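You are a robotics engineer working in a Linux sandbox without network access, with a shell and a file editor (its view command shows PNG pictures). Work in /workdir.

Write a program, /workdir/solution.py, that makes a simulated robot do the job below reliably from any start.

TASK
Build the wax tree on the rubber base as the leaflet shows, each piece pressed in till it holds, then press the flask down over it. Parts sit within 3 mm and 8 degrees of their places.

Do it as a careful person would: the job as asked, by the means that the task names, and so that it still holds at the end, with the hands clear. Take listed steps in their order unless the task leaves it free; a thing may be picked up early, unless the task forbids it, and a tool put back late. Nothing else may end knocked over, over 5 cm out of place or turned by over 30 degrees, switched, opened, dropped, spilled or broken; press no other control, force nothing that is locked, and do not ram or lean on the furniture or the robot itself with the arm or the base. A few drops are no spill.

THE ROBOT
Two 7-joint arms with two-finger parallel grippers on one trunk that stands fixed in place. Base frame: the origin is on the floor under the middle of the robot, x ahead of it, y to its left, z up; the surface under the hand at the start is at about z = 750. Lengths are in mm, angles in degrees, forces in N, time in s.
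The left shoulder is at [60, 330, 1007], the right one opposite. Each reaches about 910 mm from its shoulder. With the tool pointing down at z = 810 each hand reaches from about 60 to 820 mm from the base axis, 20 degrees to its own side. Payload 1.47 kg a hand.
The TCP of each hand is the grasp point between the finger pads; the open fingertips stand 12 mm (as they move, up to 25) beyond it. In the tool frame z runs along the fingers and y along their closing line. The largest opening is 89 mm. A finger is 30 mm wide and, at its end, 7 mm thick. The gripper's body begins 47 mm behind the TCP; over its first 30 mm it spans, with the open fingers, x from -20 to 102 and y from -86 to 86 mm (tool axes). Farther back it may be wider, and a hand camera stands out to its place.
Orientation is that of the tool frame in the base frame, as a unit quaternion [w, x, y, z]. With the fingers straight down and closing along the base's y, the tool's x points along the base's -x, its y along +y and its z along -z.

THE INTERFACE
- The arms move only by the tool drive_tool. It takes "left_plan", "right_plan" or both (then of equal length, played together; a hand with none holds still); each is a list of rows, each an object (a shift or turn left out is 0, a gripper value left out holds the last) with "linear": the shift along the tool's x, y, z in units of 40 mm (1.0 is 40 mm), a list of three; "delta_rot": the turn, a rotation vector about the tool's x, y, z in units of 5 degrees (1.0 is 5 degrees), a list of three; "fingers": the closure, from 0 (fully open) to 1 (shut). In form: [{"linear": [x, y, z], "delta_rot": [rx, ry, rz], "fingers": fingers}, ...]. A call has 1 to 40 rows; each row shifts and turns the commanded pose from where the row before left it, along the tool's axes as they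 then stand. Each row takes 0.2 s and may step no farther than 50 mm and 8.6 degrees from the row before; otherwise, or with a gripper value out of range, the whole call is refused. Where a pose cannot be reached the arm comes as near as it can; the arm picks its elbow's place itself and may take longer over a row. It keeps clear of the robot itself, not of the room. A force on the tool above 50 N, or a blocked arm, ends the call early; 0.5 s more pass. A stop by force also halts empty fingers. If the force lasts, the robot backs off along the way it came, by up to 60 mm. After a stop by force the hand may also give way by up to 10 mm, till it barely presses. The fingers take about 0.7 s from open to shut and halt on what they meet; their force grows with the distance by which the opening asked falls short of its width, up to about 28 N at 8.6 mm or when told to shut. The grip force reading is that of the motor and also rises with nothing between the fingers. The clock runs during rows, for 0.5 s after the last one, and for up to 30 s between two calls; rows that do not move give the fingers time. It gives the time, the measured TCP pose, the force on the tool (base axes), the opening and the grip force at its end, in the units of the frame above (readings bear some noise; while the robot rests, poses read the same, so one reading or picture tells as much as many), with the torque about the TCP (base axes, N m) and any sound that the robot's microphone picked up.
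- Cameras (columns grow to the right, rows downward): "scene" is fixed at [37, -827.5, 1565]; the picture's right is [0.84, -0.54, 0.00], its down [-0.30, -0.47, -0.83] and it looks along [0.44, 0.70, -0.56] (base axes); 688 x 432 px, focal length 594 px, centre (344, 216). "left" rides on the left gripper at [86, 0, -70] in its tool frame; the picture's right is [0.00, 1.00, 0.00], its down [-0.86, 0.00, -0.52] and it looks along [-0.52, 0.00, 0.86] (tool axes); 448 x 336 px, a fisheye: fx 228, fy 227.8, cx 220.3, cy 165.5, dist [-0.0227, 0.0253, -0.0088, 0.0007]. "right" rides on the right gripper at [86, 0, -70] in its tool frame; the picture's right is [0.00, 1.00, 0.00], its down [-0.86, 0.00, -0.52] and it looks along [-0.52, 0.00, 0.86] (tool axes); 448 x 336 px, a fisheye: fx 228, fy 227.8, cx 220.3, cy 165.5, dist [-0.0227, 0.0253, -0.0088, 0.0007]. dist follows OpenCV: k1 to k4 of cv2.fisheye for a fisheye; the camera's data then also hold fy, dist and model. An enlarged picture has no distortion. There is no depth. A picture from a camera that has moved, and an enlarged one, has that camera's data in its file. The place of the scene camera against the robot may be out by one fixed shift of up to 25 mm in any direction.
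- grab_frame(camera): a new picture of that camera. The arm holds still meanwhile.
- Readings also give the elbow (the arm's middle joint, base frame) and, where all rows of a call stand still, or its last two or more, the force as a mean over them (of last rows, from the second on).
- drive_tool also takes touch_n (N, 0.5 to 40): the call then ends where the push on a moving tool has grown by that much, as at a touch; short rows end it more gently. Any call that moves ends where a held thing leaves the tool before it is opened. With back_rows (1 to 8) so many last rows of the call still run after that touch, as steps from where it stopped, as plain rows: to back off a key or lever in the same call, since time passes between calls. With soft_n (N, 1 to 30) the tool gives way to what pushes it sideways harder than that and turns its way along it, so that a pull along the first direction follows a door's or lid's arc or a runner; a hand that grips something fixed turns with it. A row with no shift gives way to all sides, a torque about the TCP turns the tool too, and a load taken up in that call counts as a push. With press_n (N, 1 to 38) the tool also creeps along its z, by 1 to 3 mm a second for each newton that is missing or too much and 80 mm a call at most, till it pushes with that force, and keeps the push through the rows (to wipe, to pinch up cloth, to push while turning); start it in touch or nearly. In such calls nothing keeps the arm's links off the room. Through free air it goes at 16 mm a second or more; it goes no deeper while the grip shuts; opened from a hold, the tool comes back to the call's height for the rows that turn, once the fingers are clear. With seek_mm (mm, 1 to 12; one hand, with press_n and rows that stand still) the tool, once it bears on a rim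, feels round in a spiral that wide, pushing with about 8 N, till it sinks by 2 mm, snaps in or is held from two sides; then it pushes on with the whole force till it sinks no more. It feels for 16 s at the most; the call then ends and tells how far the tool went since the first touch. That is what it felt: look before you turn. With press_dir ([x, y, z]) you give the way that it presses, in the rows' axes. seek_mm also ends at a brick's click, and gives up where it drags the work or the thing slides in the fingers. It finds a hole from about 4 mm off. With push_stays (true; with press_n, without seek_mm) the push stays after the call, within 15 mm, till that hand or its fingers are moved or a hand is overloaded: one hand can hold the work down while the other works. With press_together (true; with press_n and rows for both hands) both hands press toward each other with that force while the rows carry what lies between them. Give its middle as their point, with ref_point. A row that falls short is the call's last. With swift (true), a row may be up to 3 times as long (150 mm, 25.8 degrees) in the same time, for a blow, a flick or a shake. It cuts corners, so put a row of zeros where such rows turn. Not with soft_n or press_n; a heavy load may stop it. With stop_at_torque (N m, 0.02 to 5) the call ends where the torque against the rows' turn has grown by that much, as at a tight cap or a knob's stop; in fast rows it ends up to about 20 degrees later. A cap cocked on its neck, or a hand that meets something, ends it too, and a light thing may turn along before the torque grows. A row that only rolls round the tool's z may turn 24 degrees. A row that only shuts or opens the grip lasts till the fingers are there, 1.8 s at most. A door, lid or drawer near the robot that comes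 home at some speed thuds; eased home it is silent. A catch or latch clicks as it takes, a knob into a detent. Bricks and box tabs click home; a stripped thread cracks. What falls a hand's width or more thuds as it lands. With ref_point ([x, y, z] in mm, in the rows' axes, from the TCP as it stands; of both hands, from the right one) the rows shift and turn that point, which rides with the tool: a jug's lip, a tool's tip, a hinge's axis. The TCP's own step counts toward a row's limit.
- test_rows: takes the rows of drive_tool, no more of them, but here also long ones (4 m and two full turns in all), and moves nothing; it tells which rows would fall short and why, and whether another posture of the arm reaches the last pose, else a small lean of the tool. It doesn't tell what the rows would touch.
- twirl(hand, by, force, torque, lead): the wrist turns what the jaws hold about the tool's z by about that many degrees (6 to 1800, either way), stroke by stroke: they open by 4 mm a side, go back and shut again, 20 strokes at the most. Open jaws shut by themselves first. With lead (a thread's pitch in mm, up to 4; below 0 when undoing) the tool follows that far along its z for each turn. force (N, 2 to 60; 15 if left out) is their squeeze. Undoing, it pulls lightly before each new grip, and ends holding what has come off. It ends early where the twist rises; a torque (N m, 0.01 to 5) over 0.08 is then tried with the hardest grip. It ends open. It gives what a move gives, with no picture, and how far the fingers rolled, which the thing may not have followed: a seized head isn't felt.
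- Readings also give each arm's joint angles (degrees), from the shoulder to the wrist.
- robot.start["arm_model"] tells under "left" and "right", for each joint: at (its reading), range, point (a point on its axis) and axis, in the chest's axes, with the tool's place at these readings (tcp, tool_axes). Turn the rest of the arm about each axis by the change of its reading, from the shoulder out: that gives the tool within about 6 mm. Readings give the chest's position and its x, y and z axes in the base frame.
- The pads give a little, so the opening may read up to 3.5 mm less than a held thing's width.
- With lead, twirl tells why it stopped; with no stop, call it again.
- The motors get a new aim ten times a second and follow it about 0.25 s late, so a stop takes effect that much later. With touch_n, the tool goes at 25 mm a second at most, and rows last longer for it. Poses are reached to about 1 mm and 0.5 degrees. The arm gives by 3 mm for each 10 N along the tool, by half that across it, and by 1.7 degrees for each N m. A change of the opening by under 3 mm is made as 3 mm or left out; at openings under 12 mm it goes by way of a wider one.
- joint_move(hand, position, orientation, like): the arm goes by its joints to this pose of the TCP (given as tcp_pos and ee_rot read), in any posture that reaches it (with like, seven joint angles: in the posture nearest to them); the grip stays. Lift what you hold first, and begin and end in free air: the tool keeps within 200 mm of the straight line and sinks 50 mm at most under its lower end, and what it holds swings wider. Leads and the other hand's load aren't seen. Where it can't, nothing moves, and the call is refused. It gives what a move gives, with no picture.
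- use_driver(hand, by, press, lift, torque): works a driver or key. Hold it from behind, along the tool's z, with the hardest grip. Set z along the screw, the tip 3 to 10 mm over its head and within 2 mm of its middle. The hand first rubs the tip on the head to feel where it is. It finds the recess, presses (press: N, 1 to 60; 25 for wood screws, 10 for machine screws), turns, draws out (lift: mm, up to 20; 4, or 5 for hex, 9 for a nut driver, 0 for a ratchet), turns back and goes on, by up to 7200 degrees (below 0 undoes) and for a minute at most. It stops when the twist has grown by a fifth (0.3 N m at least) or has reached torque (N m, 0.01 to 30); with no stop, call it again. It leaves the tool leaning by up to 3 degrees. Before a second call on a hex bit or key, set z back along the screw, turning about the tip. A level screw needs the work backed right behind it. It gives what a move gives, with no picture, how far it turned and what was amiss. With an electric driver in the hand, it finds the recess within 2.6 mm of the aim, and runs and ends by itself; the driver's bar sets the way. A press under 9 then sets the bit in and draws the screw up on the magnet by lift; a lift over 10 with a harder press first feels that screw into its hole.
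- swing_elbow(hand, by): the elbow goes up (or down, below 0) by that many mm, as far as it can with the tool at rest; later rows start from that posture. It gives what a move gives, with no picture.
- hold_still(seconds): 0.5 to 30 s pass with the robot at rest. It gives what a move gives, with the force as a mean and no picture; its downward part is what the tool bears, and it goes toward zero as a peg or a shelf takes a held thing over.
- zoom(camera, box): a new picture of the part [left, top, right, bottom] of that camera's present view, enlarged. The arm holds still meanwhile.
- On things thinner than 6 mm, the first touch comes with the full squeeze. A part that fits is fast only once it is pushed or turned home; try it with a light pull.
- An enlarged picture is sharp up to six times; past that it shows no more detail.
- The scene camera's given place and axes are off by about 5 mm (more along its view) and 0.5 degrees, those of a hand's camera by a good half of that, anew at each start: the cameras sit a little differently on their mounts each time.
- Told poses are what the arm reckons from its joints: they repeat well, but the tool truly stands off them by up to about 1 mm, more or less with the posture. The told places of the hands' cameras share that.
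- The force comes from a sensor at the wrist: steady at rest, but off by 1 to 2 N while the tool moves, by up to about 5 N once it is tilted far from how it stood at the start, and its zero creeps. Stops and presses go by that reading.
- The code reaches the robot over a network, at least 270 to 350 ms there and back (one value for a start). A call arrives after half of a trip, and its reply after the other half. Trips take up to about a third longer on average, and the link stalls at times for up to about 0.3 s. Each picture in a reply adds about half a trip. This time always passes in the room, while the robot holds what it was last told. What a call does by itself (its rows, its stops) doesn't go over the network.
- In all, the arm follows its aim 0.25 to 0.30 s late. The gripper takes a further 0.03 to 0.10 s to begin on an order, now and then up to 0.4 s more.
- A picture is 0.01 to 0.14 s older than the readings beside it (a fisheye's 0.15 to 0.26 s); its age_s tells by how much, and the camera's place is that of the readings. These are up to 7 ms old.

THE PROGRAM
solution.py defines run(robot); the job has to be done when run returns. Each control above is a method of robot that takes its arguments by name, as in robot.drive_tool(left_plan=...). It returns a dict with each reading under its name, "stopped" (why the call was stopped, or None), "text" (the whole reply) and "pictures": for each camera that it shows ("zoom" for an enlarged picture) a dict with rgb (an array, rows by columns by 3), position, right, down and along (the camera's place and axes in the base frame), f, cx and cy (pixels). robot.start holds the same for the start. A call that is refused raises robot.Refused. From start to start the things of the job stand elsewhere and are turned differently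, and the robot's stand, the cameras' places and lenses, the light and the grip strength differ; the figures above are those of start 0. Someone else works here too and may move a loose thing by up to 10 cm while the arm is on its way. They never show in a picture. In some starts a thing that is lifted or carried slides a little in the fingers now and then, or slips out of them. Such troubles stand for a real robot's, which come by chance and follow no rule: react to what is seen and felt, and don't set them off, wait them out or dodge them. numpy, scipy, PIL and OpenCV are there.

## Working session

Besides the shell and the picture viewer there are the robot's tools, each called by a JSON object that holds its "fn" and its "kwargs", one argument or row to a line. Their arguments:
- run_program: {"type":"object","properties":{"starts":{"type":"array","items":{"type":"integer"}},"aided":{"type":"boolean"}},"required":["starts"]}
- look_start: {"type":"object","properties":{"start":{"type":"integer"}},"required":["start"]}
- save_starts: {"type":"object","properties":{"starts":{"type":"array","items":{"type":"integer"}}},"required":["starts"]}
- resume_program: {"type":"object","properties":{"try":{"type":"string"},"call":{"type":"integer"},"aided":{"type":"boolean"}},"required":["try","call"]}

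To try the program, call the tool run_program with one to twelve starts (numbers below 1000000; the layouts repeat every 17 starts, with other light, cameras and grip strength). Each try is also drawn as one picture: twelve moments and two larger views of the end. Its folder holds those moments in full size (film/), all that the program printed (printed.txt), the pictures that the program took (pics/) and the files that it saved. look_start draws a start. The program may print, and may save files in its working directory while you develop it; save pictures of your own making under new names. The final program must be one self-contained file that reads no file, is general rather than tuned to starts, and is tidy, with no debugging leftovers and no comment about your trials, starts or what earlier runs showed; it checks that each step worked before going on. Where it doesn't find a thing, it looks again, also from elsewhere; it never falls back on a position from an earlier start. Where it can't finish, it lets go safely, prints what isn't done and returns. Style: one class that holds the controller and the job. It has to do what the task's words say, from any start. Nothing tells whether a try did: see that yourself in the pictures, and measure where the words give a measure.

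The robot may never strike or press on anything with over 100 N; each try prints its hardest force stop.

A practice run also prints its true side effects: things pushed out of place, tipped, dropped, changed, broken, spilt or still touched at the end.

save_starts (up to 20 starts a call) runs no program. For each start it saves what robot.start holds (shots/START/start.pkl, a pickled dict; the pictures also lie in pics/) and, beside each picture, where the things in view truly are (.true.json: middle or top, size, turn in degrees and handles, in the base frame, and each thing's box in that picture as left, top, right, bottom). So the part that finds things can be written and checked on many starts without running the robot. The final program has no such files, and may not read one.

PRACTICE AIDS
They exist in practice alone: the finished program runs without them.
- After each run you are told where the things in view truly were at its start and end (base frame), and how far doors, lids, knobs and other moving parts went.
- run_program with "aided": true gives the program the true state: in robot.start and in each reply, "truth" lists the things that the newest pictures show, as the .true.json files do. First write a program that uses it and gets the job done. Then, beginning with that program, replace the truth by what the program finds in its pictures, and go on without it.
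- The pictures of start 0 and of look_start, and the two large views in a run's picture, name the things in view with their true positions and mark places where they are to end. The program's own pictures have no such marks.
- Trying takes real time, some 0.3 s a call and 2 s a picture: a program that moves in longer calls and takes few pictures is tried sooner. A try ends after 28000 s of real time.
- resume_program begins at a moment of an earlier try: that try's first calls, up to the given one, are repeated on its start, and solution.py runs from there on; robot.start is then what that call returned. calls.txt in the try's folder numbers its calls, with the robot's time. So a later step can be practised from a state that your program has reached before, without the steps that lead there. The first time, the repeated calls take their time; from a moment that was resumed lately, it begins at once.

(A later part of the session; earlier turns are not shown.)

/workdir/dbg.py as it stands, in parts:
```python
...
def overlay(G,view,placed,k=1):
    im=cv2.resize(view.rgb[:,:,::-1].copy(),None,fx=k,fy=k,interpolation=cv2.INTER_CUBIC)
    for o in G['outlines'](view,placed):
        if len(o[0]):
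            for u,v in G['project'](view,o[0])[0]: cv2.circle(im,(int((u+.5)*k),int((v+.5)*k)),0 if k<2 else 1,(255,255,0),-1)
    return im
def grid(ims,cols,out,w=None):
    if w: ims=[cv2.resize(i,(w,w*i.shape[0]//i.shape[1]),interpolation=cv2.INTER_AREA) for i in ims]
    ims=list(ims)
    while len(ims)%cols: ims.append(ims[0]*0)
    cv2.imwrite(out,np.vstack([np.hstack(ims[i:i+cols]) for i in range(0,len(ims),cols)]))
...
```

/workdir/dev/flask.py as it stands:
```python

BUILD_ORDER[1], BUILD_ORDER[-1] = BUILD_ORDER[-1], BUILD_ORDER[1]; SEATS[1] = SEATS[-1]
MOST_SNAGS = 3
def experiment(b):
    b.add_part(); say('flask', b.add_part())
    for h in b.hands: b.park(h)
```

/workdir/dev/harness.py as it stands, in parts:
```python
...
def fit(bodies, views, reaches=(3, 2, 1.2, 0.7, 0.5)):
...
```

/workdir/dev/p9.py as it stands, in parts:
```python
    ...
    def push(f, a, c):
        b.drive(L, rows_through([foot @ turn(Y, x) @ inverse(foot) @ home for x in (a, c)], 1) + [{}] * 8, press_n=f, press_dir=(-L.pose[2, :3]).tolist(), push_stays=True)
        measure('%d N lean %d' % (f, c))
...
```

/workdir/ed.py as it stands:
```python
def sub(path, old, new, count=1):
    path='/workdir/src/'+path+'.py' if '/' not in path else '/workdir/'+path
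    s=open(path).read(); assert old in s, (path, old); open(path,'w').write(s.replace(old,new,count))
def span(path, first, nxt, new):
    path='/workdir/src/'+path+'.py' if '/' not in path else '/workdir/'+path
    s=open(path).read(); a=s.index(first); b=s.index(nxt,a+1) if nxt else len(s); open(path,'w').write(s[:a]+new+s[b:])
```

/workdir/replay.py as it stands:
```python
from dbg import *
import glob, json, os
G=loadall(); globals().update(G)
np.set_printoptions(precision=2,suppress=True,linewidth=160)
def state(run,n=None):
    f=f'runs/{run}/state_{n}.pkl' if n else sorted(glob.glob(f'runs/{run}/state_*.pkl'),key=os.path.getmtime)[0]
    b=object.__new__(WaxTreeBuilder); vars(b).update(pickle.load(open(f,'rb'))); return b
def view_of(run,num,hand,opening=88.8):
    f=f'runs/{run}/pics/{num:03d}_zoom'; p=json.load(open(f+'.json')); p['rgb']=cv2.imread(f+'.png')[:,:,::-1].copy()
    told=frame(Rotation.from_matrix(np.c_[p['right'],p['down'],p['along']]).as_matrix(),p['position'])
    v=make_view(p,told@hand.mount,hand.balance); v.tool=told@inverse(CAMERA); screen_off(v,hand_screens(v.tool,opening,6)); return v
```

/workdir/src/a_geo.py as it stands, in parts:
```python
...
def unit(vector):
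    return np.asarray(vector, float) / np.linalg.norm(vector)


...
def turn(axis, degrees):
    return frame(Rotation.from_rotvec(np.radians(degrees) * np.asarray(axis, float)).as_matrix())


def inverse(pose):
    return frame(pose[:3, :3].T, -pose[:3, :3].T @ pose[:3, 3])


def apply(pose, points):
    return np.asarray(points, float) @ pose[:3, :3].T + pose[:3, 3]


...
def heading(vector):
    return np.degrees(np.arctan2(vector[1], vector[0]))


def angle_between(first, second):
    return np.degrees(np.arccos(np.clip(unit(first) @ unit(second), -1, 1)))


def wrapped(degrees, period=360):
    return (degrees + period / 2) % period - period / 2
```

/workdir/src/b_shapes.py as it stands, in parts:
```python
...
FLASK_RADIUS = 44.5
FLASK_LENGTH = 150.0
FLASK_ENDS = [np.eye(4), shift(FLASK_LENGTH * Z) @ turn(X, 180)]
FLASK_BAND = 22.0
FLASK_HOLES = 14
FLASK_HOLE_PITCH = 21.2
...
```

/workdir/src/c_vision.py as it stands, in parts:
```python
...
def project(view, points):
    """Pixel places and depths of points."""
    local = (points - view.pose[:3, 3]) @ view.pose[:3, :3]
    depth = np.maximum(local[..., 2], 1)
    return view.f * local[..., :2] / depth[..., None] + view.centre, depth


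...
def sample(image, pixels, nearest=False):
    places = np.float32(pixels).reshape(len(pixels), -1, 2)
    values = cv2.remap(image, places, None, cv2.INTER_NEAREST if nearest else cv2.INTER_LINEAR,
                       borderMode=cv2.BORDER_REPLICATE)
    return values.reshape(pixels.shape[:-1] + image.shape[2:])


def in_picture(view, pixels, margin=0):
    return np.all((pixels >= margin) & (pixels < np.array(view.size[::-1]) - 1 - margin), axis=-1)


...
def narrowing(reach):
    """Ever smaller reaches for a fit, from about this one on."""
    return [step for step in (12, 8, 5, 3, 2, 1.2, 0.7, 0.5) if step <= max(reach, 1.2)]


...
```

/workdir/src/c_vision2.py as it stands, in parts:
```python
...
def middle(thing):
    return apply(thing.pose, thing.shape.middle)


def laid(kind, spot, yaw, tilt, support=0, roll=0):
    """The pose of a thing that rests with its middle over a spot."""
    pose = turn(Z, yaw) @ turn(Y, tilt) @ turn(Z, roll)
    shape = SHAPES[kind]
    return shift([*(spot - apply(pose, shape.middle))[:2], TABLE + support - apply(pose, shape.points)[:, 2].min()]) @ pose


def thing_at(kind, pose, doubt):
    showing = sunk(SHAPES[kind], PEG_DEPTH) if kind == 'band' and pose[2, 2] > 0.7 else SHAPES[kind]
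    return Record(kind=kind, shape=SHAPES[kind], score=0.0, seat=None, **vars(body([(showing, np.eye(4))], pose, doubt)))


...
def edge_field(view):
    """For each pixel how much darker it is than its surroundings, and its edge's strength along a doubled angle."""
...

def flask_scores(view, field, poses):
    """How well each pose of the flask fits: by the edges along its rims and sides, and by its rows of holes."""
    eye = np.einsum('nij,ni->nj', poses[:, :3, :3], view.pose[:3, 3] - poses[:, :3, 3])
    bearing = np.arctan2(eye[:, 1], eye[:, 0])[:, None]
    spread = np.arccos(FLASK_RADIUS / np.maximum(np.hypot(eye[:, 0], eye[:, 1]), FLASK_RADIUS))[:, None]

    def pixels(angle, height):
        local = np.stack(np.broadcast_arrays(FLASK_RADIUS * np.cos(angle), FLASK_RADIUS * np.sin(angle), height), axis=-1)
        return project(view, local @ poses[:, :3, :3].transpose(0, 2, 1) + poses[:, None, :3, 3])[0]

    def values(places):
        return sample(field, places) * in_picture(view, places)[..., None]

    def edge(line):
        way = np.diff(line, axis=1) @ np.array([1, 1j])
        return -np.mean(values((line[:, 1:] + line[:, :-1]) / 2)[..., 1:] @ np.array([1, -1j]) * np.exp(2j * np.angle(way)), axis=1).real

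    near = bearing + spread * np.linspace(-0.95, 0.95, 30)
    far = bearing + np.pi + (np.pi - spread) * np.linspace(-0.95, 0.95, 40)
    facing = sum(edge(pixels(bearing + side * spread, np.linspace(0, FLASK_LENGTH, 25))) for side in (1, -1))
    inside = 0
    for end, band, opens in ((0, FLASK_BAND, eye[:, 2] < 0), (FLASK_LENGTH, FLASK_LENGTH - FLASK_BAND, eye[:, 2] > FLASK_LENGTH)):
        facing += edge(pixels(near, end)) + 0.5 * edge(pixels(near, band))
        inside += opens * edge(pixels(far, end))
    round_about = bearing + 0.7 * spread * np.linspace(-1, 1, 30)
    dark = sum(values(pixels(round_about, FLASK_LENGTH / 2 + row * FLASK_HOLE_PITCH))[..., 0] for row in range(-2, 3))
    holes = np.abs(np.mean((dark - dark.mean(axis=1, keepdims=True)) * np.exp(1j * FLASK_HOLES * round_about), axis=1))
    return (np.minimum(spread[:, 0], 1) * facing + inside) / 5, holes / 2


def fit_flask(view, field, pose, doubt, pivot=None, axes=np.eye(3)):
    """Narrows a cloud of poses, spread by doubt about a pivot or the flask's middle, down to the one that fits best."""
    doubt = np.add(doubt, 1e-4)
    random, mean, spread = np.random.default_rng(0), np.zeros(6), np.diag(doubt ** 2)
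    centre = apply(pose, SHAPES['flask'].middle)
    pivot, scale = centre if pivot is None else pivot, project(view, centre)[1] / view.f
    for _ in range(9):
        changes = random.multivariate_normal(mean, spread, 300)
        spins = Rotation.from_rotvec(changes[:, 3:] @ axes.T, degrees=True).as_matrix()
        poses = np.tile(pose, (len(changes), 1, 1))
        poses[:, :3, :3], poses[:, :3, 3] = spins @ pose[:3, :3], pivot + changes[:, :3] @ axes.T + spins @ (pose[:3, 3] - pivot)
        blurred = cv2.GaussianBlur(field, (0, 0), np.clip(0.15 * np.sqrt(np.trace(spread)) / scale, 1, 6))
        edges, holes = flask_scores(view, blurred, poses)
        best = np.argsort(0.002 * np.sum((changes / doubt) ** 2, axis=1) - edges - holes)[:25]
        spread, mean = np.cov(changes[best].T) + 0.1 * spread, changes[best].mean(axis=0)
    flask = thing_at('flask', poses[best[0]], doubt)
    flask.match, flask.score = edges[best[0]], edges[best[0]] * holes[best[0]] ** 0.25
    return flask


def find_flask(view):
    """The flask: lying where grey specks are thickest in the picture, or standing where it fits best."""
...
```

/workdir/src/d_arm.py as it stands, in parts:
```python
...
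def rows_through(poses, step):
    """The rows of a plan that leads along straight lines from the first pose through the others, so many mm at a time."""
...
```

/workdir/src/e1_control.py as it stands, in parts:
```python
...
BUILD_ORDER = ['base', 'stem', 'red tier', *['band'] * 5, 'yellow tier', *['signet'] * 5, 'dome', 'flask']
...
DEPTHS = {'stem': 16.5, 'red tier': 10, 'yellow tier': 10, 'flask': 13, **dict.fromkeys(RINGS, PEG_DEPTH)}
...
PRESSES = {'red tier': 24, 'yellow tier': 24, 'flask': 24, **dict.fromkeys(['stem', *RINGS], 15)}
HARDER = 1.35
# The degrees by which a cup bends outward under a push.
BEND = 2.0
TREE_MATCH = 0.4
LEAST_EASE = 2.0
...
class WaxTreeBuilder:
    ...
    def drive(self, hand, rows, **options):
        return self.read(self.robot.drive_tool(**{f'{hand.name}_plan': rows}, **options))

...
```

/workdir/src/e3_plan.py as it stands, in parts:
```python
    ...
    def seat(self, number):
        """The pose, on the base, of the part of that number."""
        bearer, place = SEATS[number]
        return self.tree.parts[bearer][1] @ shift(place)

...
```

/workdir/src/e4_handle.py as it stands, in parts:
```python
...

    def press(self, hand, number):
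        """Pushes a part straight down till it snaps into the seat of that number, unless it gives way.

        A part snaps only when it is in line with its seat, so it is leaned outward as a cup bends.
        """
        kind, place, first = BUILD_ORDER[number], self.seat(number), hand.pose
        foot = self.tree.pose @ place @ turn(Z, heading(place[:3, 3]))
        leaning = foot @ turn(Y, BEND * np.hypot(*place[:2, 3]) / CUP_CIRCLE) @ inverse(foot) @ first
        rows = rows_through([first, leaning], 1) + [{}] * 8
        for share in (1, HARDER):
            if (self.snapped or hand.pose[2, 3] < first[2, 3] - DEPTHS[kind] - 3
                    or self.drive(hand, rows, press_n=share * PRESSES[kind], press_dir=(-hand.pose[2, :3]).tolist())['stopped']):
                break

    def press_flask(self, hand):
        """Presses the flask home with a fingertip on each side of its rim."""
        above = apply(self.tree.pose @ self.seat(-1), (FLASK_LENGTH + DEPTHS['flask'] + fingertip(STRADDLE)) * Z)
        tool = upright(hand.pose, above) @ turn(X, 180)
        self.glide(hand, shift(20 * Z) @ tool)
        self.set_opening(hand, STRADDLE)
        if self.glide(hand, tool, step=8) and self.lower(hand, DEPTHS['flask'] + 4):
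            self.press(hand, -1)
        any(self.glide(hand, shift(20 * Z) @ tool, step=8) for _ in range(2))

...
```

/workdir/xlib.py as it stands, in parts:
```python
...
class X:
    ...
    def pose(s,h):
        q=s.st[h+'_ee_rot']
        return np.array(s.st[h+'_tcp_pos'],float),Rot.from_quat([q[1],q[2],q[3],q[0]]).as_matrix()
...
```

```bash
cd /workdir && cat > /tmp/e.py <<'E'
from ed import *
span('e4_handle', "    def press(self", "    def press_flask", '''    def press(self, hand, number):
        """Pushes a part down till it snaps into the seat of that number, unless it gives way.

        A part snaps only when it is in line with its seat.  The arm yields outward under the push, so it presses on a slant
        over the middle of the tree; a cup bends outward, so a ring is leaned along with it.
        """
        kind, place, first = BUILD_ORDER[number], self.seat(number), hand.pose
        on_arm, foot = np.hypot(*place[:2, 3]) > 1, self.tree.pose @ place @ turn(Z, heading(place[:3, 3]))
        rows = rows_through([first, foot @ turn(Y, BEND * on_arm) @ inverse(foot) @ first], 1) + [{}] * 8
        way = unit(-Z - SLANT * (not on_arm) * unit((first[:3, 3] - hand.arm.points[0]) * [1, 1, 0]))
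        for force in -way[2] * PRESSES[kind] * np.array([1, HARDER]):
            if (self.snapped or hand.pose[2, 3] < first[2, 3] - DEPTHS[kind] - 3
                    or self.drive(hand, rows, press_n=float(force), press_dir=(way @ hand.pose[:3, :3]).tolist())['stopped']):
                break

''')
sub('e1_control', "# The degrees by which a cup bends outward under a push.\nBEND = 2.0\n", "# Under a push a cup bends outward by so many degrees, and the arm yields outward by this share of its way down.\nBEND = 2.0\nSLANT = 0.65\n")
sub('dev/flask.py', "MOST_SNAGS", "PRESSES['stem'] = 24\nMOST_SNAGS")
span('c_vision2', "def flask_scores", "def fit_flask", '''def flask_scores(view, field, poses):
    """How well each pose of the flask fits: by the edges along its rims and sides, and by its rows of holes."""
    eye = np.einsum('nij,ni->nj', poses[:, :3, :3], view.pose[:3, 3] - poses[:, :3, 3])
    bearing = np.arctan2(eye[:, 1], eye[:, 0])[:, None]
    spread = np.arccos(FLASK_RADIUS / np.maximum(np.hypot(eye[:, 0], eye[:, 1]), FLASK_RADIUS))[:, None]

    def pixels(angle, height, radius=FLASK_RADIUS):
        local = np.stack(np.broadcast_arrays(radius * np.cos(angle), radius * np.sin(angle), height), axis=-1)
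        return project(view, local @ poses[:, :3, :3].transpose(0, 2, 1) + poses[:, None, :3, 3])[0]

    def values(places):
        return sample(field, places) * in_picture(view, places)[..., None]

    def edge(line, shown=1):
        way = np.diff(line, axis=1) @ np.array([1, 1j])
        along = values((line[:, 1:] + line[:, :-1]) / 2)[..., 1:] @ np.array([1, -1j]) * np.exp(2j * np.angle(way))
        return -np.mean(shown * along.real, axis=1)

    near = bearing + spread * np.linspace(-0.95, 0.95, 30)
    far = bearing + np.pi + (np.pi - spread) * np.linspace(-0.95, 0.95, 40)
    facing = sum(edge(pixels(bearing + side * spread, np.linspace(0, FLASK_LENGTH, 25))) for side in (1, -1))
    inside = 0
    for end, band, beyond in ((0, FLASK_BAND, -eye[:, 2:]), (FLASK_LENGTH, FLASK_LENGTH - FLASK_BAND, eye[:, 2:] - FLASK_LENGTH)):
        facing += edge(pixels(near, end)) + 0.5 * edge(pixels(near, band))
        inside += edge(pixels(far, end), beyond > 0)
        crossing = FLASK_LENGTH * (eye[:, :2] @ [1, 1j])[:, None] + beyond * FLASK_BORE * np.exp(1j * far[:, 1:])
        through = (beyond > 0) & (np.abs(crossing) < FLASK_BORE * (FLASK_LENGTH + beyond))
        if through.any():
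            inside += edge(pixels(far, FLASK_LENGTH - end, FLASK_BORE), through)
    round_about = bearing + 0.7 * spread * np.linspace(-1, 1, 30)
    dark = sum(values(pixels(round_about, FLASK_LENGTH / 2 + row * FLASK_HOLE_PITCH))[..., 0] for row in range(-2, 3))
    holes = np.abs(np.mean((dark - dark.mean(axis=1, keepdims=True)) * np.exp(1j * FLASK_HOLES * round_about), axis=1))
    outside = np.minimum(spread[:, 0], 1)
    return (outside * facing + inside) / (2 + 3 * outside), holes / 2


''')
sub('b_shapes', "FLASK_LENGTH = 150.0", "FLASK_BORE = 41.0\nFLASK_LENGTH = 150.0")
E
cp src/c_vision2.py /tmp/c_vision2_old.py; PYTHONPATH=.:$PYTHONPATH python3 /tmp/e.py; cat pic.py; python3 pic.py 038_start7 48 55 57 64 72 87; cat t_fl.py | head -30; cat dbg.py | head -40
```

```text
import sys,glob
def pic(run,call):
    """file number of the zoom taken at that call"""
    calls=[l.split() for l in open(f'/workdir/runs/{run}/calls.txt')]
    zs=[int(c[0]) for c in calls if c[-1]=='zoom']; fs=sorted(glob.glob(f'/workdir/runs/{run}/pics/*_zoom.png'),key=lambda f:int(f.split('/')[-1].split('_')[0]))
    k=max(i for i,z in enumerate(zs) if z<=call); return fs[k]
if __name__=='__main__': print(*[pic(sys.argv[1],int(c)) for c in sys.argv[2:]])
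/workdir/runs/038_start7/pics/060_zoom.png /workdir/runs/038_start7/pics/069_zoom.png /workdir/runs/038_start7/pics/072_zoom.png /workdir/runs/038_start7/pics/080_zoom.png /workdir/runs/038_start7/pics/090_zoom.png /workdir/runs/038_start7/pics/108_zoom.png
from replay import *
import time
b=state('025_start18',916)
for num,truth in ((988,(494,121)),(1025,(494,121)),(1060,(494,121)),(1161,(497,240)),(1201,(497,240))):
    v=view_of('025_start18',num,b.hands[0]); screen_off(v,b.fixed_screens()); t=time.time(); f=find_flask(v); print(num,truth,middle(f).round(),'%.2f %.2f %.1fs'%(f.match,f.score,time.time()-t))
import pickle, numpy as np, cv2
np.set_printoptions(precision=2,suppress=True,linewidth=170)
def load(*names):
    g={}
    exec(''.join(open(f'/workdir/src/{n}.py').read() for n in names),g); return g
def overlay(G,view,placed,k=1):
    im=cv2.resize(view.rgb[:,:,::-1].copy(),None,fx=k,fy=k,interpolation=cv2.INTER_CUBIC)
    for o in G['outlines'](view,placed):
        if len(o[0]):
            for u,v in G['project'](view,o[0])[0]: cv2.circle(im,(int((u+.5)*k),int((v+.5)*k)),0 if k<2 else 1,(255,255,0),-1)
    return im
def grid(ims,cols,out,w=None):
    if w: ims=[cv2.resize(i,(w,w*i.shape[0]//i.shape[1]),interpolation=cv2.INTER_AREA) for i in ims]
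    ims=list(ims)
    while len(ims)%cols: ims.append(ims[0]*0)
    cv2.imwrite(out,np.vstack([np.hstack(ims[i:i+cols]) for i in range(0,len(ims),cols)]))
def survey(n):
    return pickle.load(open(f'/workdir/runs/{9 if n<9 else 10:03d}_start{n}/log.pkl','rb'))
def toview(G,l,bal=(1,1,1)):
    v=G['make_view'](l['pic'],l['pose'],bal); v.tool=l['tool']; return v
import glob,json
def loadall():
    g={}
    exec(''.join(open(f).read() for f in sorted(glob.glob('/workdir/src/*.py'))),g); return g
def truths(n):
    T=[]
    for l in survey(n):
        for t in l['truth']:
            if not any(t['name']==u['name'] and t['centre']==u['centre'] for u in T): T.append(t)
    return T
```

```bash
cd /workdir && cat > t_fl2.py <<'E'
from replay import *
import time
ims=[]
for st,num,truth in ((42,69,(393,-102,-69)),(42,72,(393,-102,-69)),(57,90,(393,-95,-58)),(72,108,(393,-95,-58))):
    b=state('038_start7',st); v=view_of('038_start7',num,b.hands[0],20.4)
    rs=np.random.default_rng(1)
    for k in range(4):
        P=laid('flask',np.array([*truth[:2],0])+rs.normal(0,2,3)*(k>0),truth[2]+90+rs.normal(0,3)*(k>0),90)
        t=thing_at('flask',P,2*np.array([1,1,2,3,3,3])); t0=time.time(); fit([t],[v],narrowing(8)); ax=t.pose[:3,2]
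        end=max([apply(t.pose,z*Z) for z in (0,150)],key=lambda p:p[0])
        print(num,truth,middle(t).round(1),'yaw %.1f tilt %.1f m%.2f'%(wrapped(heading(ax)-90,180),angle_between(ax,Z),t.match),'end',end.round(1),'%.1fs'%(time.time()-t0))
    ims.append(overlay(G,v,[(t.shape,t.pose)],2))
grid(ims,4,'v/m.jpg',450)
for st,num in ((42,60),(57,80)):
    b=state('038_start7',st); v=view_of('038_start7',num,b.hands[0]); f=find_flask(v); print(middle(f),wrapped(heading(f.pose[:3,2])-90,180),f.match,f.score)
E
python3 t_fl2.py; python3 t_fl.py
```

```text
69 (393, -102, -69) [391.2 -97.9 795. ] yaw -67.0 tilt 91.2 m0.72 end [460.2 -68.7 793.4] 0.4s
69 (393, -102, -69) [391.8 -96.7 798.1] yaw -64.0 tilt 88.4 m0.79 end [459.1 -63.8 800.2] 0.4s
69 (393, -102, -69) [392.  -98.  794.8] yaw -67.0 tilt 91.2 m0.76 end [461.  -68.7 793.3] 0.4s
69 (393, -102, -69) [391.1 -99.6 794.1] yaw -67.0 tilt 91.2 m0.83 end [460.1 -70.4 792.5] 0.4s
72 (393, -102, -69) [391.7 -98.4 792.8] yaw -67.2 tilt 93.1 m0.70 end [460.7 -69.4 788.7] 0.4s
72 (393, -102, -69) [393.3 -96.3 796.7] yaw -64.2 tilt 90.4 m0.67 end [460.8 -63.7 796.1] 0.4s
72 (393, -102, -69) [391.6 -97.3 795.9] yaw -64.5 tilt 90.7 m0.71 end [459.4 -65.1 795.1] 0.4s
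72 (393, -102, -69) [388.3 -98.3 796.9] yaw -64.4 tilt 90.5 m0.72 end [456.  -65.9 796.3] 0.4s
90 (393, -95, -58) [391.  -90.1 799.2] yaw -54.6 tilt 87.1 m0.70 end [452.1 -46.7 803. ] 0.4s
90 (393, -95, -58) [397.2 -98.5 789.7] yaw -58.9 tilt 91.5 m0.71 end [461.4 -59.8 787.7] 0.4s
90 (393, -95, -58) [395.7 -98.4 789.9] yaw -58.7 tilt 91.4 m0.74 end [459.8 -59.5 788. ] 0.4s
90 (393, -95, -58) [394.5 -99.  789.9] yaw -58.8 tilt 91.5 m0.76 end [458.7 -60.2 788. ] 0.4s
108 (393, -95, -58) [390.3 -90.9 798.9] yaw -54.7 tilt 87.0 m0.71 end [451.4 -47.7 802.9] 0.4s
108 (393, -95, -58) [397.8 -97.3 789.7] yaw -58.8 tilt 91.4 m0.76 end [461.9 -58.5 787.9] 0.4s
108 (393, -95, -58) [395.9 -98.8 789.5] yaw -59.0 tilt 91.4 m0.73 end [460.2 -60.2 787.7] 0.4s
108 (393, -95, -58) [ 393.4 -100.7  789.5] yaw -59.0 tilt 91.4 m0.76 end [457.7 -62.1 787.7] 0.4s
[394.85 -98.58 794.5 ] -65.37771872190562 0.5426690931863207 0.5563829163692002
[393.8  -91.49 794.5 ] -56.97580863794222 0.5462817178510926 0.5625086890982203
988 (494, 121) [493. 119. 825.] 0.82 0.60 2.6s
1025 (494, 121) [493. 119. 825.] 0.77 0.55 2.6s
1060 (494, 121) [494. 121. 825.] 0.66 0.49 2.6s
1161 (497, 240) [497. 241. 825.] 0.73 0.56 2.5s
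1201 (497, 240) [497. 241. 825.] 0.73 0.55 2.5s
```

View /workdir/v/m.jpg

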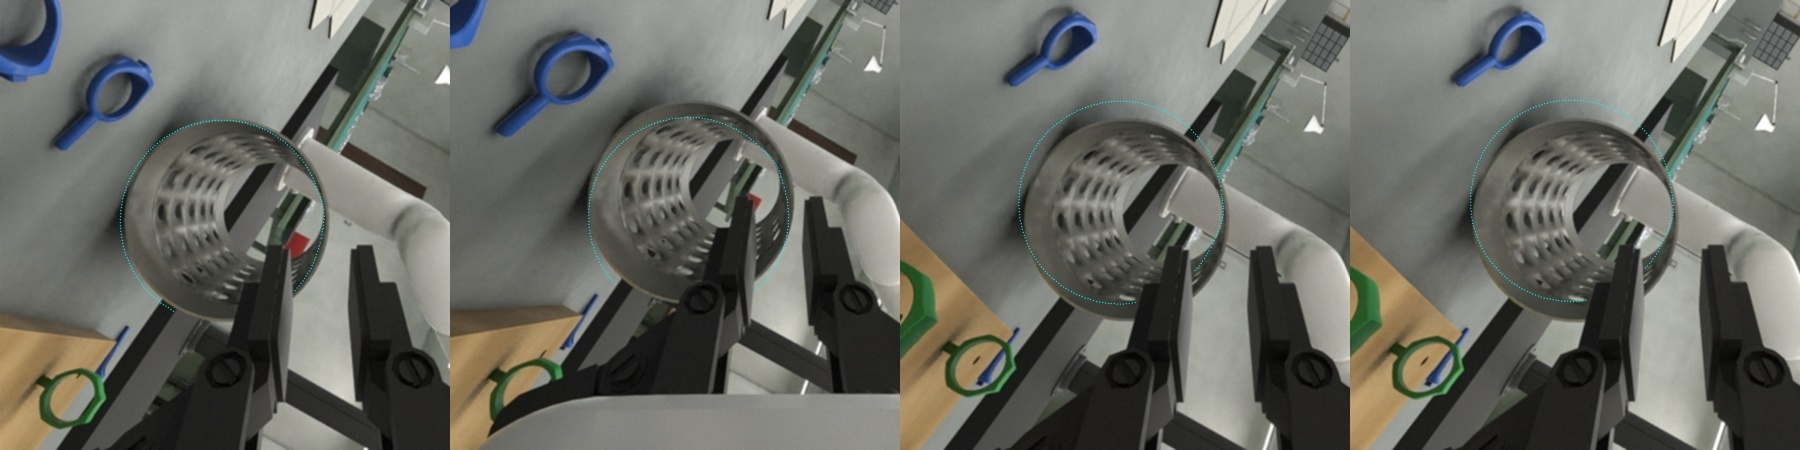

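```bash
cd /workdir && sed -i 's/2\*np.array(\[1,1,2,3,3,3\])/2*np.array([1.5,1.5,0.4,0.1,0.1,1.5])/' t_fl2.py && python3 t_fl2.py
```

```text
69 (393, -102, -69) [384.9 -99.4 795.9] yaw -66.6 tilt 90.8 m0.72 end [453.7 -69.7 794.9] 0.4s
69 (393, -102, -69) [392.6 -97.7 795.1] yaw -65.5 tilt 90.1 m0.81 end [460.8 -66.7 795. ] 0.4s
69 (393, -102, -69) [ 394.1 -105.3  793. ] yaw -64.9 tilt 90.6 m0.84 end [462.  -73.6 792.2] 0.4s
69 (393, -102, -69) [389.1 -99.5 795. ] yaw -65.5 tilt 90.1 m0.85 end [457.4 -68.4 794.9] 0.4s
72 (393, -102, -69) [ 391.3 -100.2  794.7] yaw -67.7 tilt 90.0 m0.69 end [460.7 -71.8 794.6] 0.4s
72 (393, -102, -69) [ 393.4 -102.3  794.8] yaw -65.0 tilt 90.0 m0.76 end [461.4 -70.6 794.8] 0.4s
72 (393, -102, -69) [389.  -98.1 796.8] yaw -64.3 tilt 90.4 m0.72 end [456.6 -65.6 796.4] 0.4s
72 (393, -102, -69) [ 382.7 -100.8  797.9] yaw -64.2 tilt 90.2 m0.72 end [450.2 -68.1 797.7] 0.4s
90 (393, -95, -58) [390.3 -92.  795.4] yaw -56.6 tilt 89.9 m0.77 end [452.9 -50.7 795.4] 0.4s
90 (393, -95, -58) [393.3 -90.3 795.1] yaw -56.6 tilt 90.0 m0.80 end [455.8 -48.9 795.2] 0.4s
90 (393, -95, -58) [393.3 -90.4 795.1] yaw -56.6 tilt 90.0 m0.81 end [455.9 -49.1 795.1] 0.4s
90 (393, -95, -58) [389.9 -92.4 795.2] yaw -56.5 tilt 89.9 m0.79 end [452.4 -51.  795.3] 0.4s
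108 (393, -95, -58) [389.4 -92.5 795.3] yaw -56.9 tilt 90.0 m0.78 end [452.3 -51.6 795.3] 0.4s
108 (393, -95, -58) [393.9 -90.9 794.3] yaw -56.8 tilt 90.1 m0.84 end [456.6 -49.8 794.2] 0.4s
108 (393, -95, -58) [391.6 -91.8 794.6] yaw -56.9 tilt 90.0 m0.80 end [454.4 -50.8 794.6] 0.4s
108 (393, -95, -58) [389.9 -92.5 795.1] yaw -56.8 tilt 89.9 m0.80 end [452.6 -51.4 795.2] 0.4s
[394.85 -98.58 794.5 ] -65.37771872190562 0.5426690931863207 0.5563829163692002
[393.8  -91.49 794.5 ] -56.97580863794222 0.5462817178510926 0.5625086890982203
```

View /workdir/v/m.jpg

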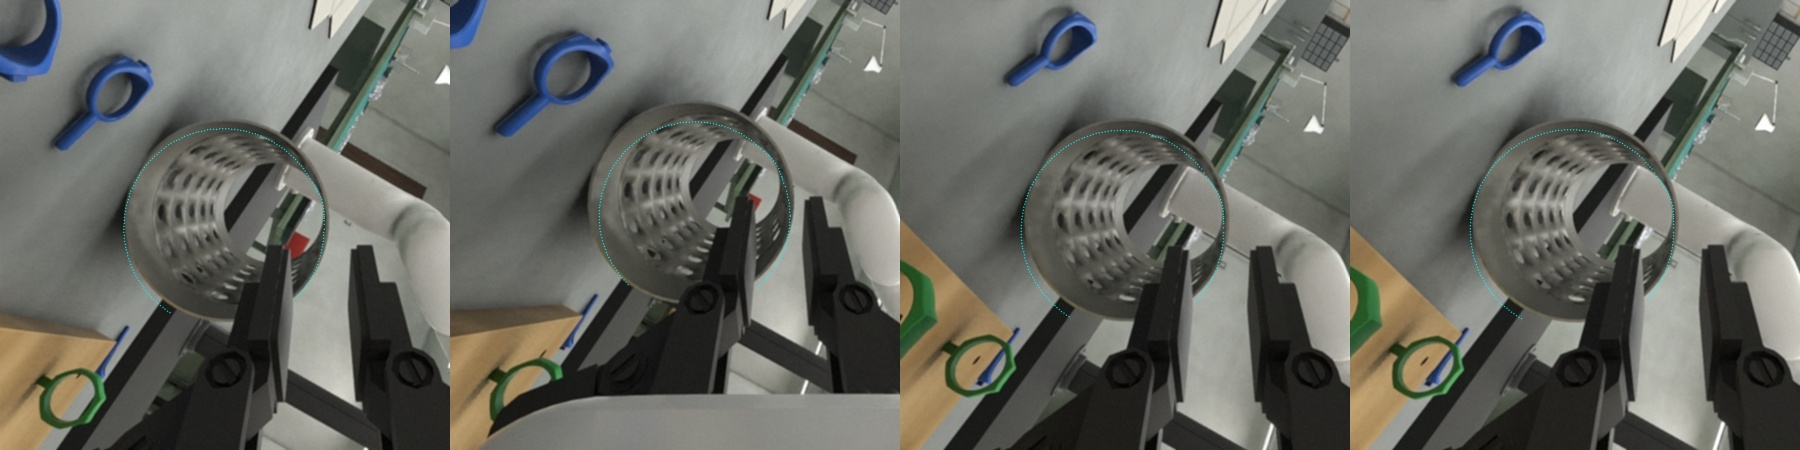

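```bash
cd /workdir && cat > /tmp/t.py <<'E'
from replay import *
ims=[]
for st,num in ((42,69),(72,108)):
    b=state('038_start7',st); v=view_of('038_start7',num,b.hands[0],20.4); f=edge_field(v)
    ims+= [v.rgb[:,:,::-1].copy(), np.uint8(np.dstack([np.hypot(f[...,1],f[...,2])]*3)*255)]
grid(ims,4,'v/m.jpg',450)
E
PYTHONPATH=.:$PYTHONPATH python3 /tmp/t.py
```

```text
(no output)
```

View /workdir/v/m.jpg

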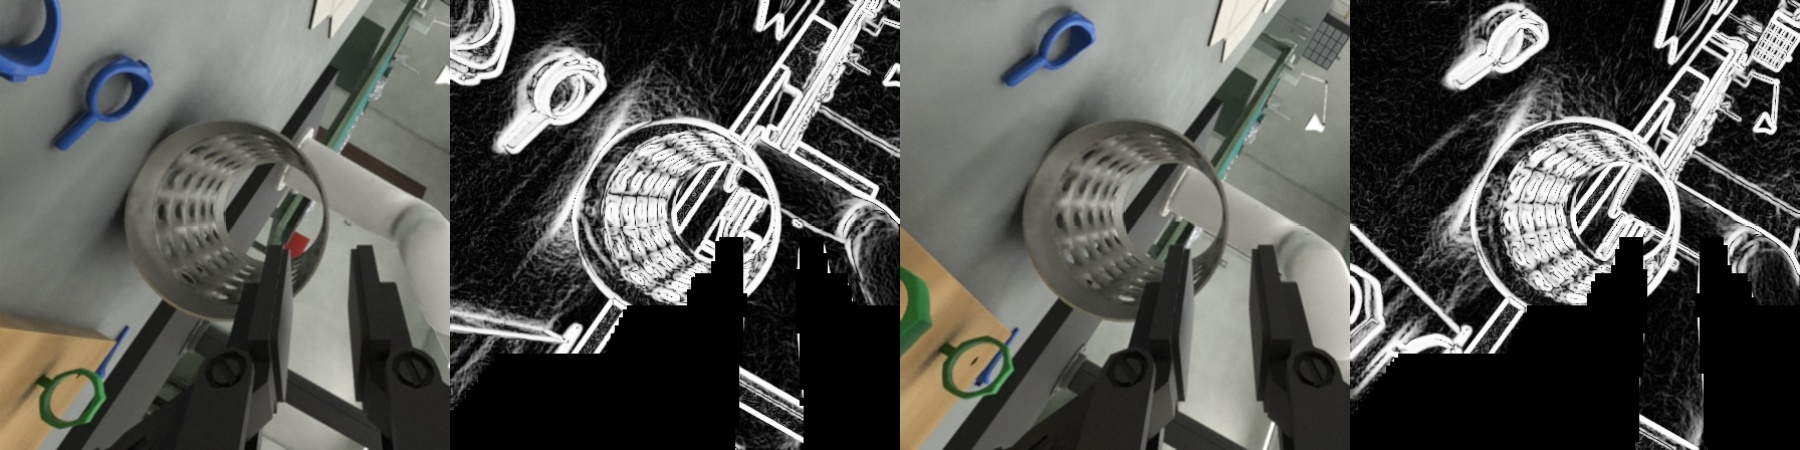

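```bash
cd /workdir && cat > /tmp/e.py <<'E'
from ed import *
sub('c_vision2', "        inside += edge(pixels(far, end), beyond > 0)\n", "        inside += edge(pixels(far, end), beyond > 0) - edge(pixels(far, 0.6 * end + 0.4 * band), (beyond > 0) * (spread < 0.7))\n")
E
PYTHONPATH=.:$PYTHONPATH python3 /tmp/e.py; python3 t_fl2.py
```

```text
69 (393, -102, -69) [384.6 -98.9 798.4] yaw -64.8 tilt 89.4 m0.63 end [452.5 -67.  799.1] 0.4s
69 (393, -102, -69) [394.1 -95.  796.8] yaw -63.6 tilt 90.3 m0.83 end [461.3 -61.6 796.3] 0.5s
69 (393, -102, -69) [389.8 -98.6 795.3] yaw -65.5 tilt 90.1 m0.68 end [458.1 -67.6 795.2] 0.5s
69 (393, -102, -69) [389.9 -98.9 795.2] yaw -65.5 tilt 90.0 m0.69 end [458.1 -67.7 795.2] 0.4s
72 (393, -102, -69) [395.2 -94.8 797.6] yaw -64.2 tilt 90.1 m0.59 end [462.7 -62.1 797.5] 0.4s
72 (393, -102, -69) [395.1 -94.8 797.6] yaw -64.3 tilt 90.3 m0.54 end [462.7 -62.3 797.2] 0.4s
72 (393, -102, -69) [394.2 -95.5 797.1] yaw -64.2 tilt 90.1 m0.61 end [461.7 -62.8 796.9] 0.5s
72 (393, -102, -69) [ 391.9 -102.3  794.5] yaw -64.9 tilt 90.1 m0.56 end [459.8 -70.5 794.4] 0.4s
90 (393, -95, -58) [396.2 -87.3 796.4] yaw -56.4 tilt 89.9 m0.71 end [458.7 -45.9 796.6] 0.4s
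90 (393, -95, -58) [393.9 -89.3 795.8] yaw -56.3 tilt 89.9 m0.72 end [456.2 -47.7 796. ] 0.4s
90 (393, -95, -58) [392.6 -91.2 794.7] yaw -56.6 tilt 90.0 m0.70 end [455.2 -49.9 794.7] 0.4s
90 (393, -95, -58) [391.2 -91.6 795. ] yaw -56.7 tilt 90.0 m0.67 end [453.9 -50.4 794.9] 0.4s
108 (393, -95, -58) [390.8 -91.5 795.2] yaw -57.1 tilt 90.1 m0.64 end [453.7 -50.7 795.1] 0.4s
108 (393, -95, -58) [394.4 -90.  794.5] yaw -56.6 tilt 90.1 m0.72 end [457.  -48.7 794.4] 0.4s
108 (393, -95, -58) [392.9 -91.1 794.6] yaw -56.8 tilt 90.1 m0.70 end [455.7 -50.  794.5] 0.4s
108 (393, -95, -58) [389.5 -92.7 795. ] yaw -56.9 tilt 90.0 m0.68 end [452.4 -51.8 795. ] 0.4s
[394.85 -98.58 794.5 ] -65.37771872190562 0.5426690931863207 0.5563829163692002
[393.8  -91.49 794.5 ] -56.97580863794222 0.5462817178510926 0.5625086890982203
```

View /workdir/v/m.jpg

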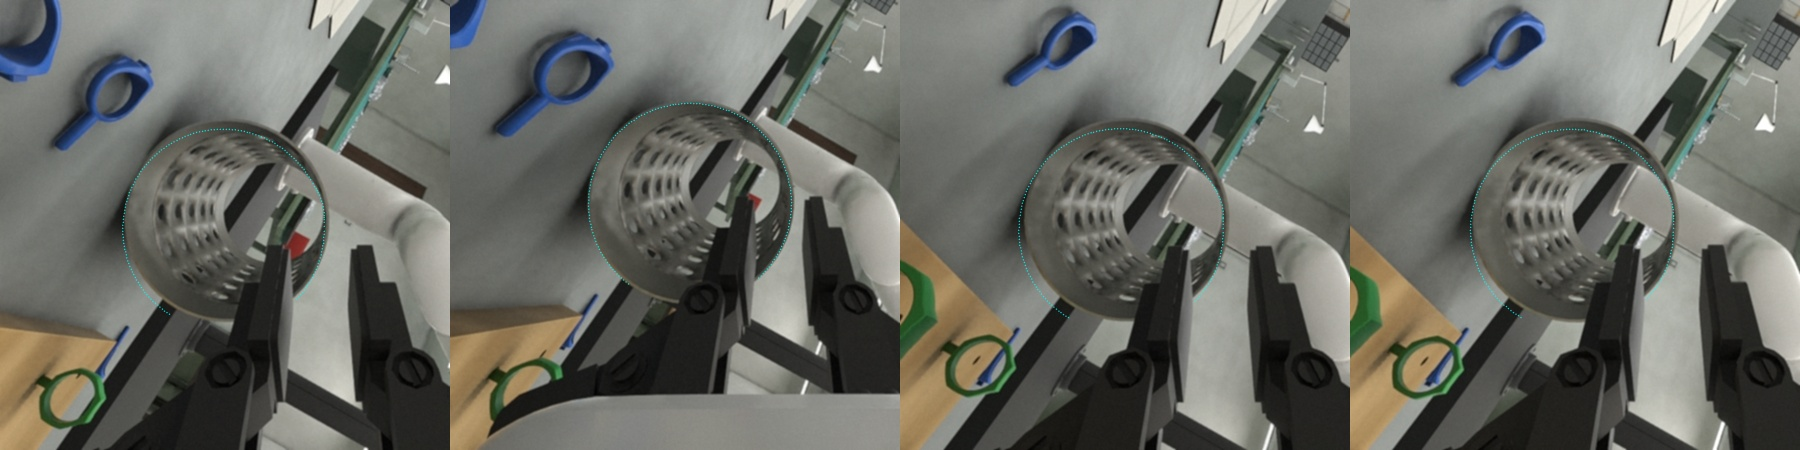

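```bash
cd /workdir && sed -i 's/outside = np.minimum(spread\[:, 0\], 1)$/outside = np.minimum(spread[:, 0], 1) ** 4/' src/c_vision2.py; python3 t_fl2.py | cut -c1-100; cp src/c_vision2.py /tmp/keep.py; sed -i 's/ - edge(pixels(far, 0.6 \* end.*$//' src/c_vision2.py; python3 t_fl2.py | cut -c1-100; cp /tmp/keep.py src/c_vision2.py
```

```text
69 (393, -102, -69) [ 390.4 -100.3  794.5] yaw -67.5 tilt 90.0 m0.51 end [459.7 -71.6 794.4] 0.4s
69 (393, -102, -69) [393.  -95.3 796.2] yaw -63.6 tilt 90.4 m0.39 end [460.2 -61.9 795.7] 0.4s
69 (393, -102, -69) [393.  -95.1 796.2] yaw -63.6 tilt 90.3 m0.39 end [460.2 -61.7 795.9] 0.4s
69 (393, -102, -69) [ 379.7 -101.2  796.5] yaw -66.3 tilt 90.6 m0.25 end [448.4 -71.1 795.7] 0.4s
72 (393, -102, -69) [ 390.4 -100.2  794.3] yaw -67.6 tilt 90.1 m0.51 end [459.7 -71.7 794.2] 0.4s
72 (393, -102, -69) [ 392.9 -101.5  794.8] yaw -65.4 tilt 90.0 m0.49 end [461.1 -70.3 794.9] 0.4s
72 (393, -102, -69) [ 392.4 -102.2  794.5] yaw -64.9 tilt 90.1 m0.56 end [460.3 -70.4 794.4] 0.4s
72 (393, -102, -69) [ 391.9 -102.3  794.4] yaw -64.9 tilt 90.1 m0.55 end [459.8 -70.5 794.3] 0.4s
90 (393, -95, -58) [381.7 -94.5 797.8] yaw -56.8 tilt 90.0 m0.17 end [444.4 -53.4 797.8] 0.4s
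90 (393, -95, -58) [392.7 -88.9 795.1] yaw -54.2 tilt 90.0 m0.37 end [453.5 -45.1 795.1] 0.4s
90 (393, -95, -58) [392.7 -88.6 795.4] yaw -54.3 tilt 89.9 m0.36 end [453.7 -44.9 795.5] 0.4s
90 (393, -95, -58) [398.3 -83.8 797.5] yaw -54.0 tilt 89.7 m0.48 end [459.  -39.7 797.9] 0.4s
108 (393, -95, -58) [382.8 -94.9 796.4] yaw -57.5 tilt 90.4 m0.21 end [446.1 -54.6 795.8] 0.4s
108 (393, -95, -58) [392.8 -89.1 795.1] yaw -54.5 tilt 90.0 m0.35 end [453.9 -45.6 795.1] 0.4s
108 (393, -95, -58) [392.5 -89.3 795.2] yaw -54.5 tilt 90.0 m0.34 end [453.6 -45.8 795.1] 0.4s
108 (393, -95, -58) [396.  -85.7 797. ] yaw -54.3 tilt 89.9 m0.47 end [456.9 -41.9 797.2] 0.4s
[394.85 -98.58 794.5 ] -65.37771872190562 0.5426690931863207 0.5563829163692002
[393.8  -91.49 794.5 ] -56.97580863794222 0.5462817178510926 0.5625086890982203
69 (393, -102, -69) [ 391.2 -100.5  794.8] yaw -67.6 tilt 90.0 m0.72 end [460.5 -71.8 794.8] 0.3s
69 (393, -102, -69) [386.4 -99.4 795.7] yaw -66.2 tilt 90.6 m0.42 end [455.  -69.2 794.9] 0.4s
69 (393, -102, -69) [ 391.5 -100.6  794.7] yaw -67.5 tilt 90.0 m0.71 end [460.7 -71.8 794.7] 0.4s
69 (393, -102, -69) [ 382.3 -100.6  795.8] yaw -66.6 tilt 90.7 m0.45 end [451.1 -70.8 794.9] 0.4s
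72 (393, -102, -69) [ 391.3 -100.2  794.7] yaw -67.7 tilt 90.0 m0.69 end [460.7 -71.8 794.6] 0.3s
72 (393, -102, -69) [ 393.4 -102.3  794.8] yaw -65.0 tilt 90.0 m0.76 end [461.4 -70.6 794.8] 0.3s
72 (393, -102, -69) [ 392.  -100.7  794.6] yaw -67.4 tilt 90.0 m0.68 end [461.2 -71.9 794.6] 0.3s
72 (393, -102, -69) [ 391.4 -100.7  794.6] yaw -67.4 tilt 90.0 m0.68 end [460.7 -71.9 794.5] 0.3s
90 (393, -95, -58) [389.4 -92.5 795.3] yaw -56.7 tilt 90.0 m0.30 end [452.  -51.3 795.3] 0.4s
90 (393, -95, -58) [393.2 -89.  795.1] yaw -54.3 tilt 90.0 m0.40 end [454.1 -45.2 795. ] 0.4s
90 (393, -95, -58) [393.8 -95.8 794.9] yaw -57.0 tilt 90.0 m0.64 end [456.7 -55.  794.9] 0.4s
90 (393, -95, -58) [392.2 -96.7 794.5] yaw -55.8 tilt 90.1 m0.54 end [454.2 -54.6 794.4] 0.4s
108 (393, -95, -58) [389.5 -92.5 795. ] yaw -57.1 tilt 90.1 m0.31 end [452.5 -51.7 794.9] 0.4s
108 (393, -95, -58) [393.  -88.9 795.3] yaw -54.7 tilt 90.0 m0.42 end [454.1 -45.5 795.3] 0.4s
108 (393, -95, -58) [391.2 -90.4 795. ] yaw -54.6 tilt 90.1 m0.36 end [452.3 -46.9 794.9] 0.4s
108 (393, -95, -58) [392.8 -98.8 793.6] yaw -55.7 tilt 90.1 m0.48 end [454.8 -56.6 793.5] 0.4s
[394.85 -98.58 794.5 ] -65.37771872190562 0.5426690931863207 0.5563829163692002
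[393.8  -91.49 794.5 ] -56.97580863794222 0.5462817178510926 0.5625086890982203
```

```bash
cd /workdir && sed -i 's/ - edge(pixels(far, 0.6 \* end.*$//' src/c_vision2.py; cat > /tmp/e.py <<'E'
from ed import *
sub('c_vision2', "    for _ in range(9):\n        changes = random.multivariate_normal(mean, spread, 300)\n", "    for count in (1200, 600, *[300] * 6):\n        changes = random.multivariate_normal(mean, spread, count)\n")
sub('c_vision2', "- edges - holes)[:25]", "- edges - holes)[:18]")
E
PYTHONPATH=.:$PYTHONPATH python3 /tmp/e.py;  python3 t_fl2.py | cut -c1-100; python3 t_fl.py; cat t_f.py | head -20
```

```text
69 (393, -102, -69) [ 391.2 -100.5  794.8] yaw -67.6 tilt 90.0 m0.72 end [460.5 -71.8 794.8] 0.4s
69 (393, -102, -69) [393.9 -94.8 796.2] yaw -63.6 tilt 90.3 m0.47 end [461.1 -61.4 795.9] 0.4s
69 (393, -102, -69) [ 387.  -100.2  794.3] yaw -67.0 tilt 91.0 m0.49 end [456.  -70.9 793. ] 0.4s
69 (393, -102, -69) [388.9 -98.9 795.4] yaw -65.6 tilt 90.1 m0.42 end [457.2 -68.  795.2] 0.4s
72 (393, -102, -69) [ 391.3 -100.3  794.7] yaw -67.7 tilt 90.0 m0.69 end [460.7 -71.8 794.6] 0.4s
72 (393, -102, -69) [ 392.3 -100.6  794.7] yaw -67.4 tilt 90.0 m0.68 end [461.5 -71.8 794.6] 0.4s
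72 (393, -102, -69) [ 392.  -100.7  794.7] yaw -67.4 tilt 90.0 m0.68 end [461.2 -71.9 794.6] 0.4s
72 (393, -102, -69) [ 391.4 -100.7  794.6] yaw -67.4 tilt 90.0 m0.68 end [460.6 -71.9 794.5] 0.4s
90 (393, -95, -58) [381.9 -95.6 797.3] yaw -56.4 tilt 89.6 m0.33 end [444.3 -54.1 797.8] 0.5s
90 (393, -95, -58) [392.2 -89.4 794.9] yaw -54.3 tilt 90.0 m0.40 end [453.1 -45.7 794.9] 0.4s
90 (393, -95, -58) [392.2 -89.3 795.2] yaw -54.3 tilt 90.0 m0.40 end [453.1 -45.5 795.1] 0.4s
90 (393, -95, -58) [378.  -96.6 797.9] yaw -57.2 tilt 90.3 m0.35 end [441.  -55.9 797.4] 0.4s
108 (393, -95, -58) [392.4 -90.8 794.9] yaw -57.1 tilt 90.0 m0.32 end [455.4 -50.  794.9] 0.4s
108 (393, -95, -58) [392.7 -89.4 795.1] yaw -54.6 tilt 90.0 m0.40 end [453.8 -45.9 795. ] 0.5s
108 (393, -95, -58) [392.4 -89.6 795.1] yaw -54.5 tilt 90.0 m0.39 end [453.5 -46.1 795. ] 0.5s
108 (393, -95, -58) [390.4 -90.8 795.3] yaw -54.5 tilt 89.9 m0.35 end [451.5 -47.2 795.4] 0.5s
[394.86 -98.51 794.5 ] -65.40545021504937 0.5406997733918996 0.5546109490370554
[393.79 -91.49 794.5 ] -57.05877368195187 0.5466895819851578 0.5628520969735943
988 (494, 121) [493. 119. 825.] 0.82 0.60 3.0s
1025 (494, 121) [492. 119. 825.] 0.77 0.55 3.1s
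1060 (494, 121) [494. 121. 825.] 0.66 0.49 3.1s
1161 (497, 240) [497. 241. 825.] 0.73 0.56 2.9s
1201 (497, 240) [497. 241. 825.] 0.73 0.55 2.9s
from t_leaf import *
true={(0,'left'):1.5,(0,'right'):2.7,(1,'left'):-3,(1,'right'):-.2,(2,'left'):3.8,(2,'right'):2.1,(3,'left'):-1.1,(3,'right'):5.1,(4,'left'):1.4,(4,'right'):5.9,(5,'left'):.4,(5,'right'):.9,(6,'left'):6.5,(6,'right'):6.3,(7,'left'):2.7,(7,'right'):4.7,(8,'left'):1.5,(8,'right'):2.8,(9,'left'):2.1,(9,'right'):2.9,(10,'left'):-4.3,(10,'right'):.7,(11,'left'):3.8,(11,'right'):-1.2,(12,'left'):-1.9,(12,'right'):-2.7,(13,'left'):.6,(13,'right'):3,(14,'left'):2.9,(14,'right'):5,(15,'left'):1.4,(15,'right'):.1,(16,'left'):2.9,(16,'right'):-2.3}
F=[(n,v) for n in range(17) for v in views_of(n) if v.l['name']=='fingers']
def shape(opening,L,ex=0):
    tip, pieces = fingertip(opening), []
    for half, corner, short, inner, outer in ((14.9, 3.9, 1.63, 0, 0.7), (17, 3.9, 2.16, 0.7, 6), (9.2, 9.2, 8.07, 6, 12.9)):
        rim = [(half - corner + corner * np.cos(a), tip - short - corner + corner * np.sin(a)) for a in np.linspace(0, np.pi / 2, 5)] + [(half, tip - L)]
        slab = np.array([(side * x, opening / 2 + y+ex, z) for side in (1, -1) for x, z in rim for y in (inner, outer)])
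        pieces += [slab, slab * [1, -1, 1]]
    return solid('black', pieces, skin=np.zeros((0, 3)))
for L,ex in ((45,0),):
    E=[];M=[]
    for n,v in F:
        v.screens=[]; v.pose=v.l['pose']; v.doubt=3
        b=body([(finger_shape(v.l['opening']),np.eye(4))],v.tool,0); fit([b],[v],(4,3,2,1.2,.7,.5))
        d=(inverse(v.l['pose'])@v.pose)[:3,3]; E.append([d[0],d[1],d[2]-true[n,v.l['hand']],v.l['opening']]); M.append(b.match)
    E=np.array(E); print(L,ex,E.mean(0),E.std(0),np.min(M),np.mean(M))
print(E[:,2:].T)
```

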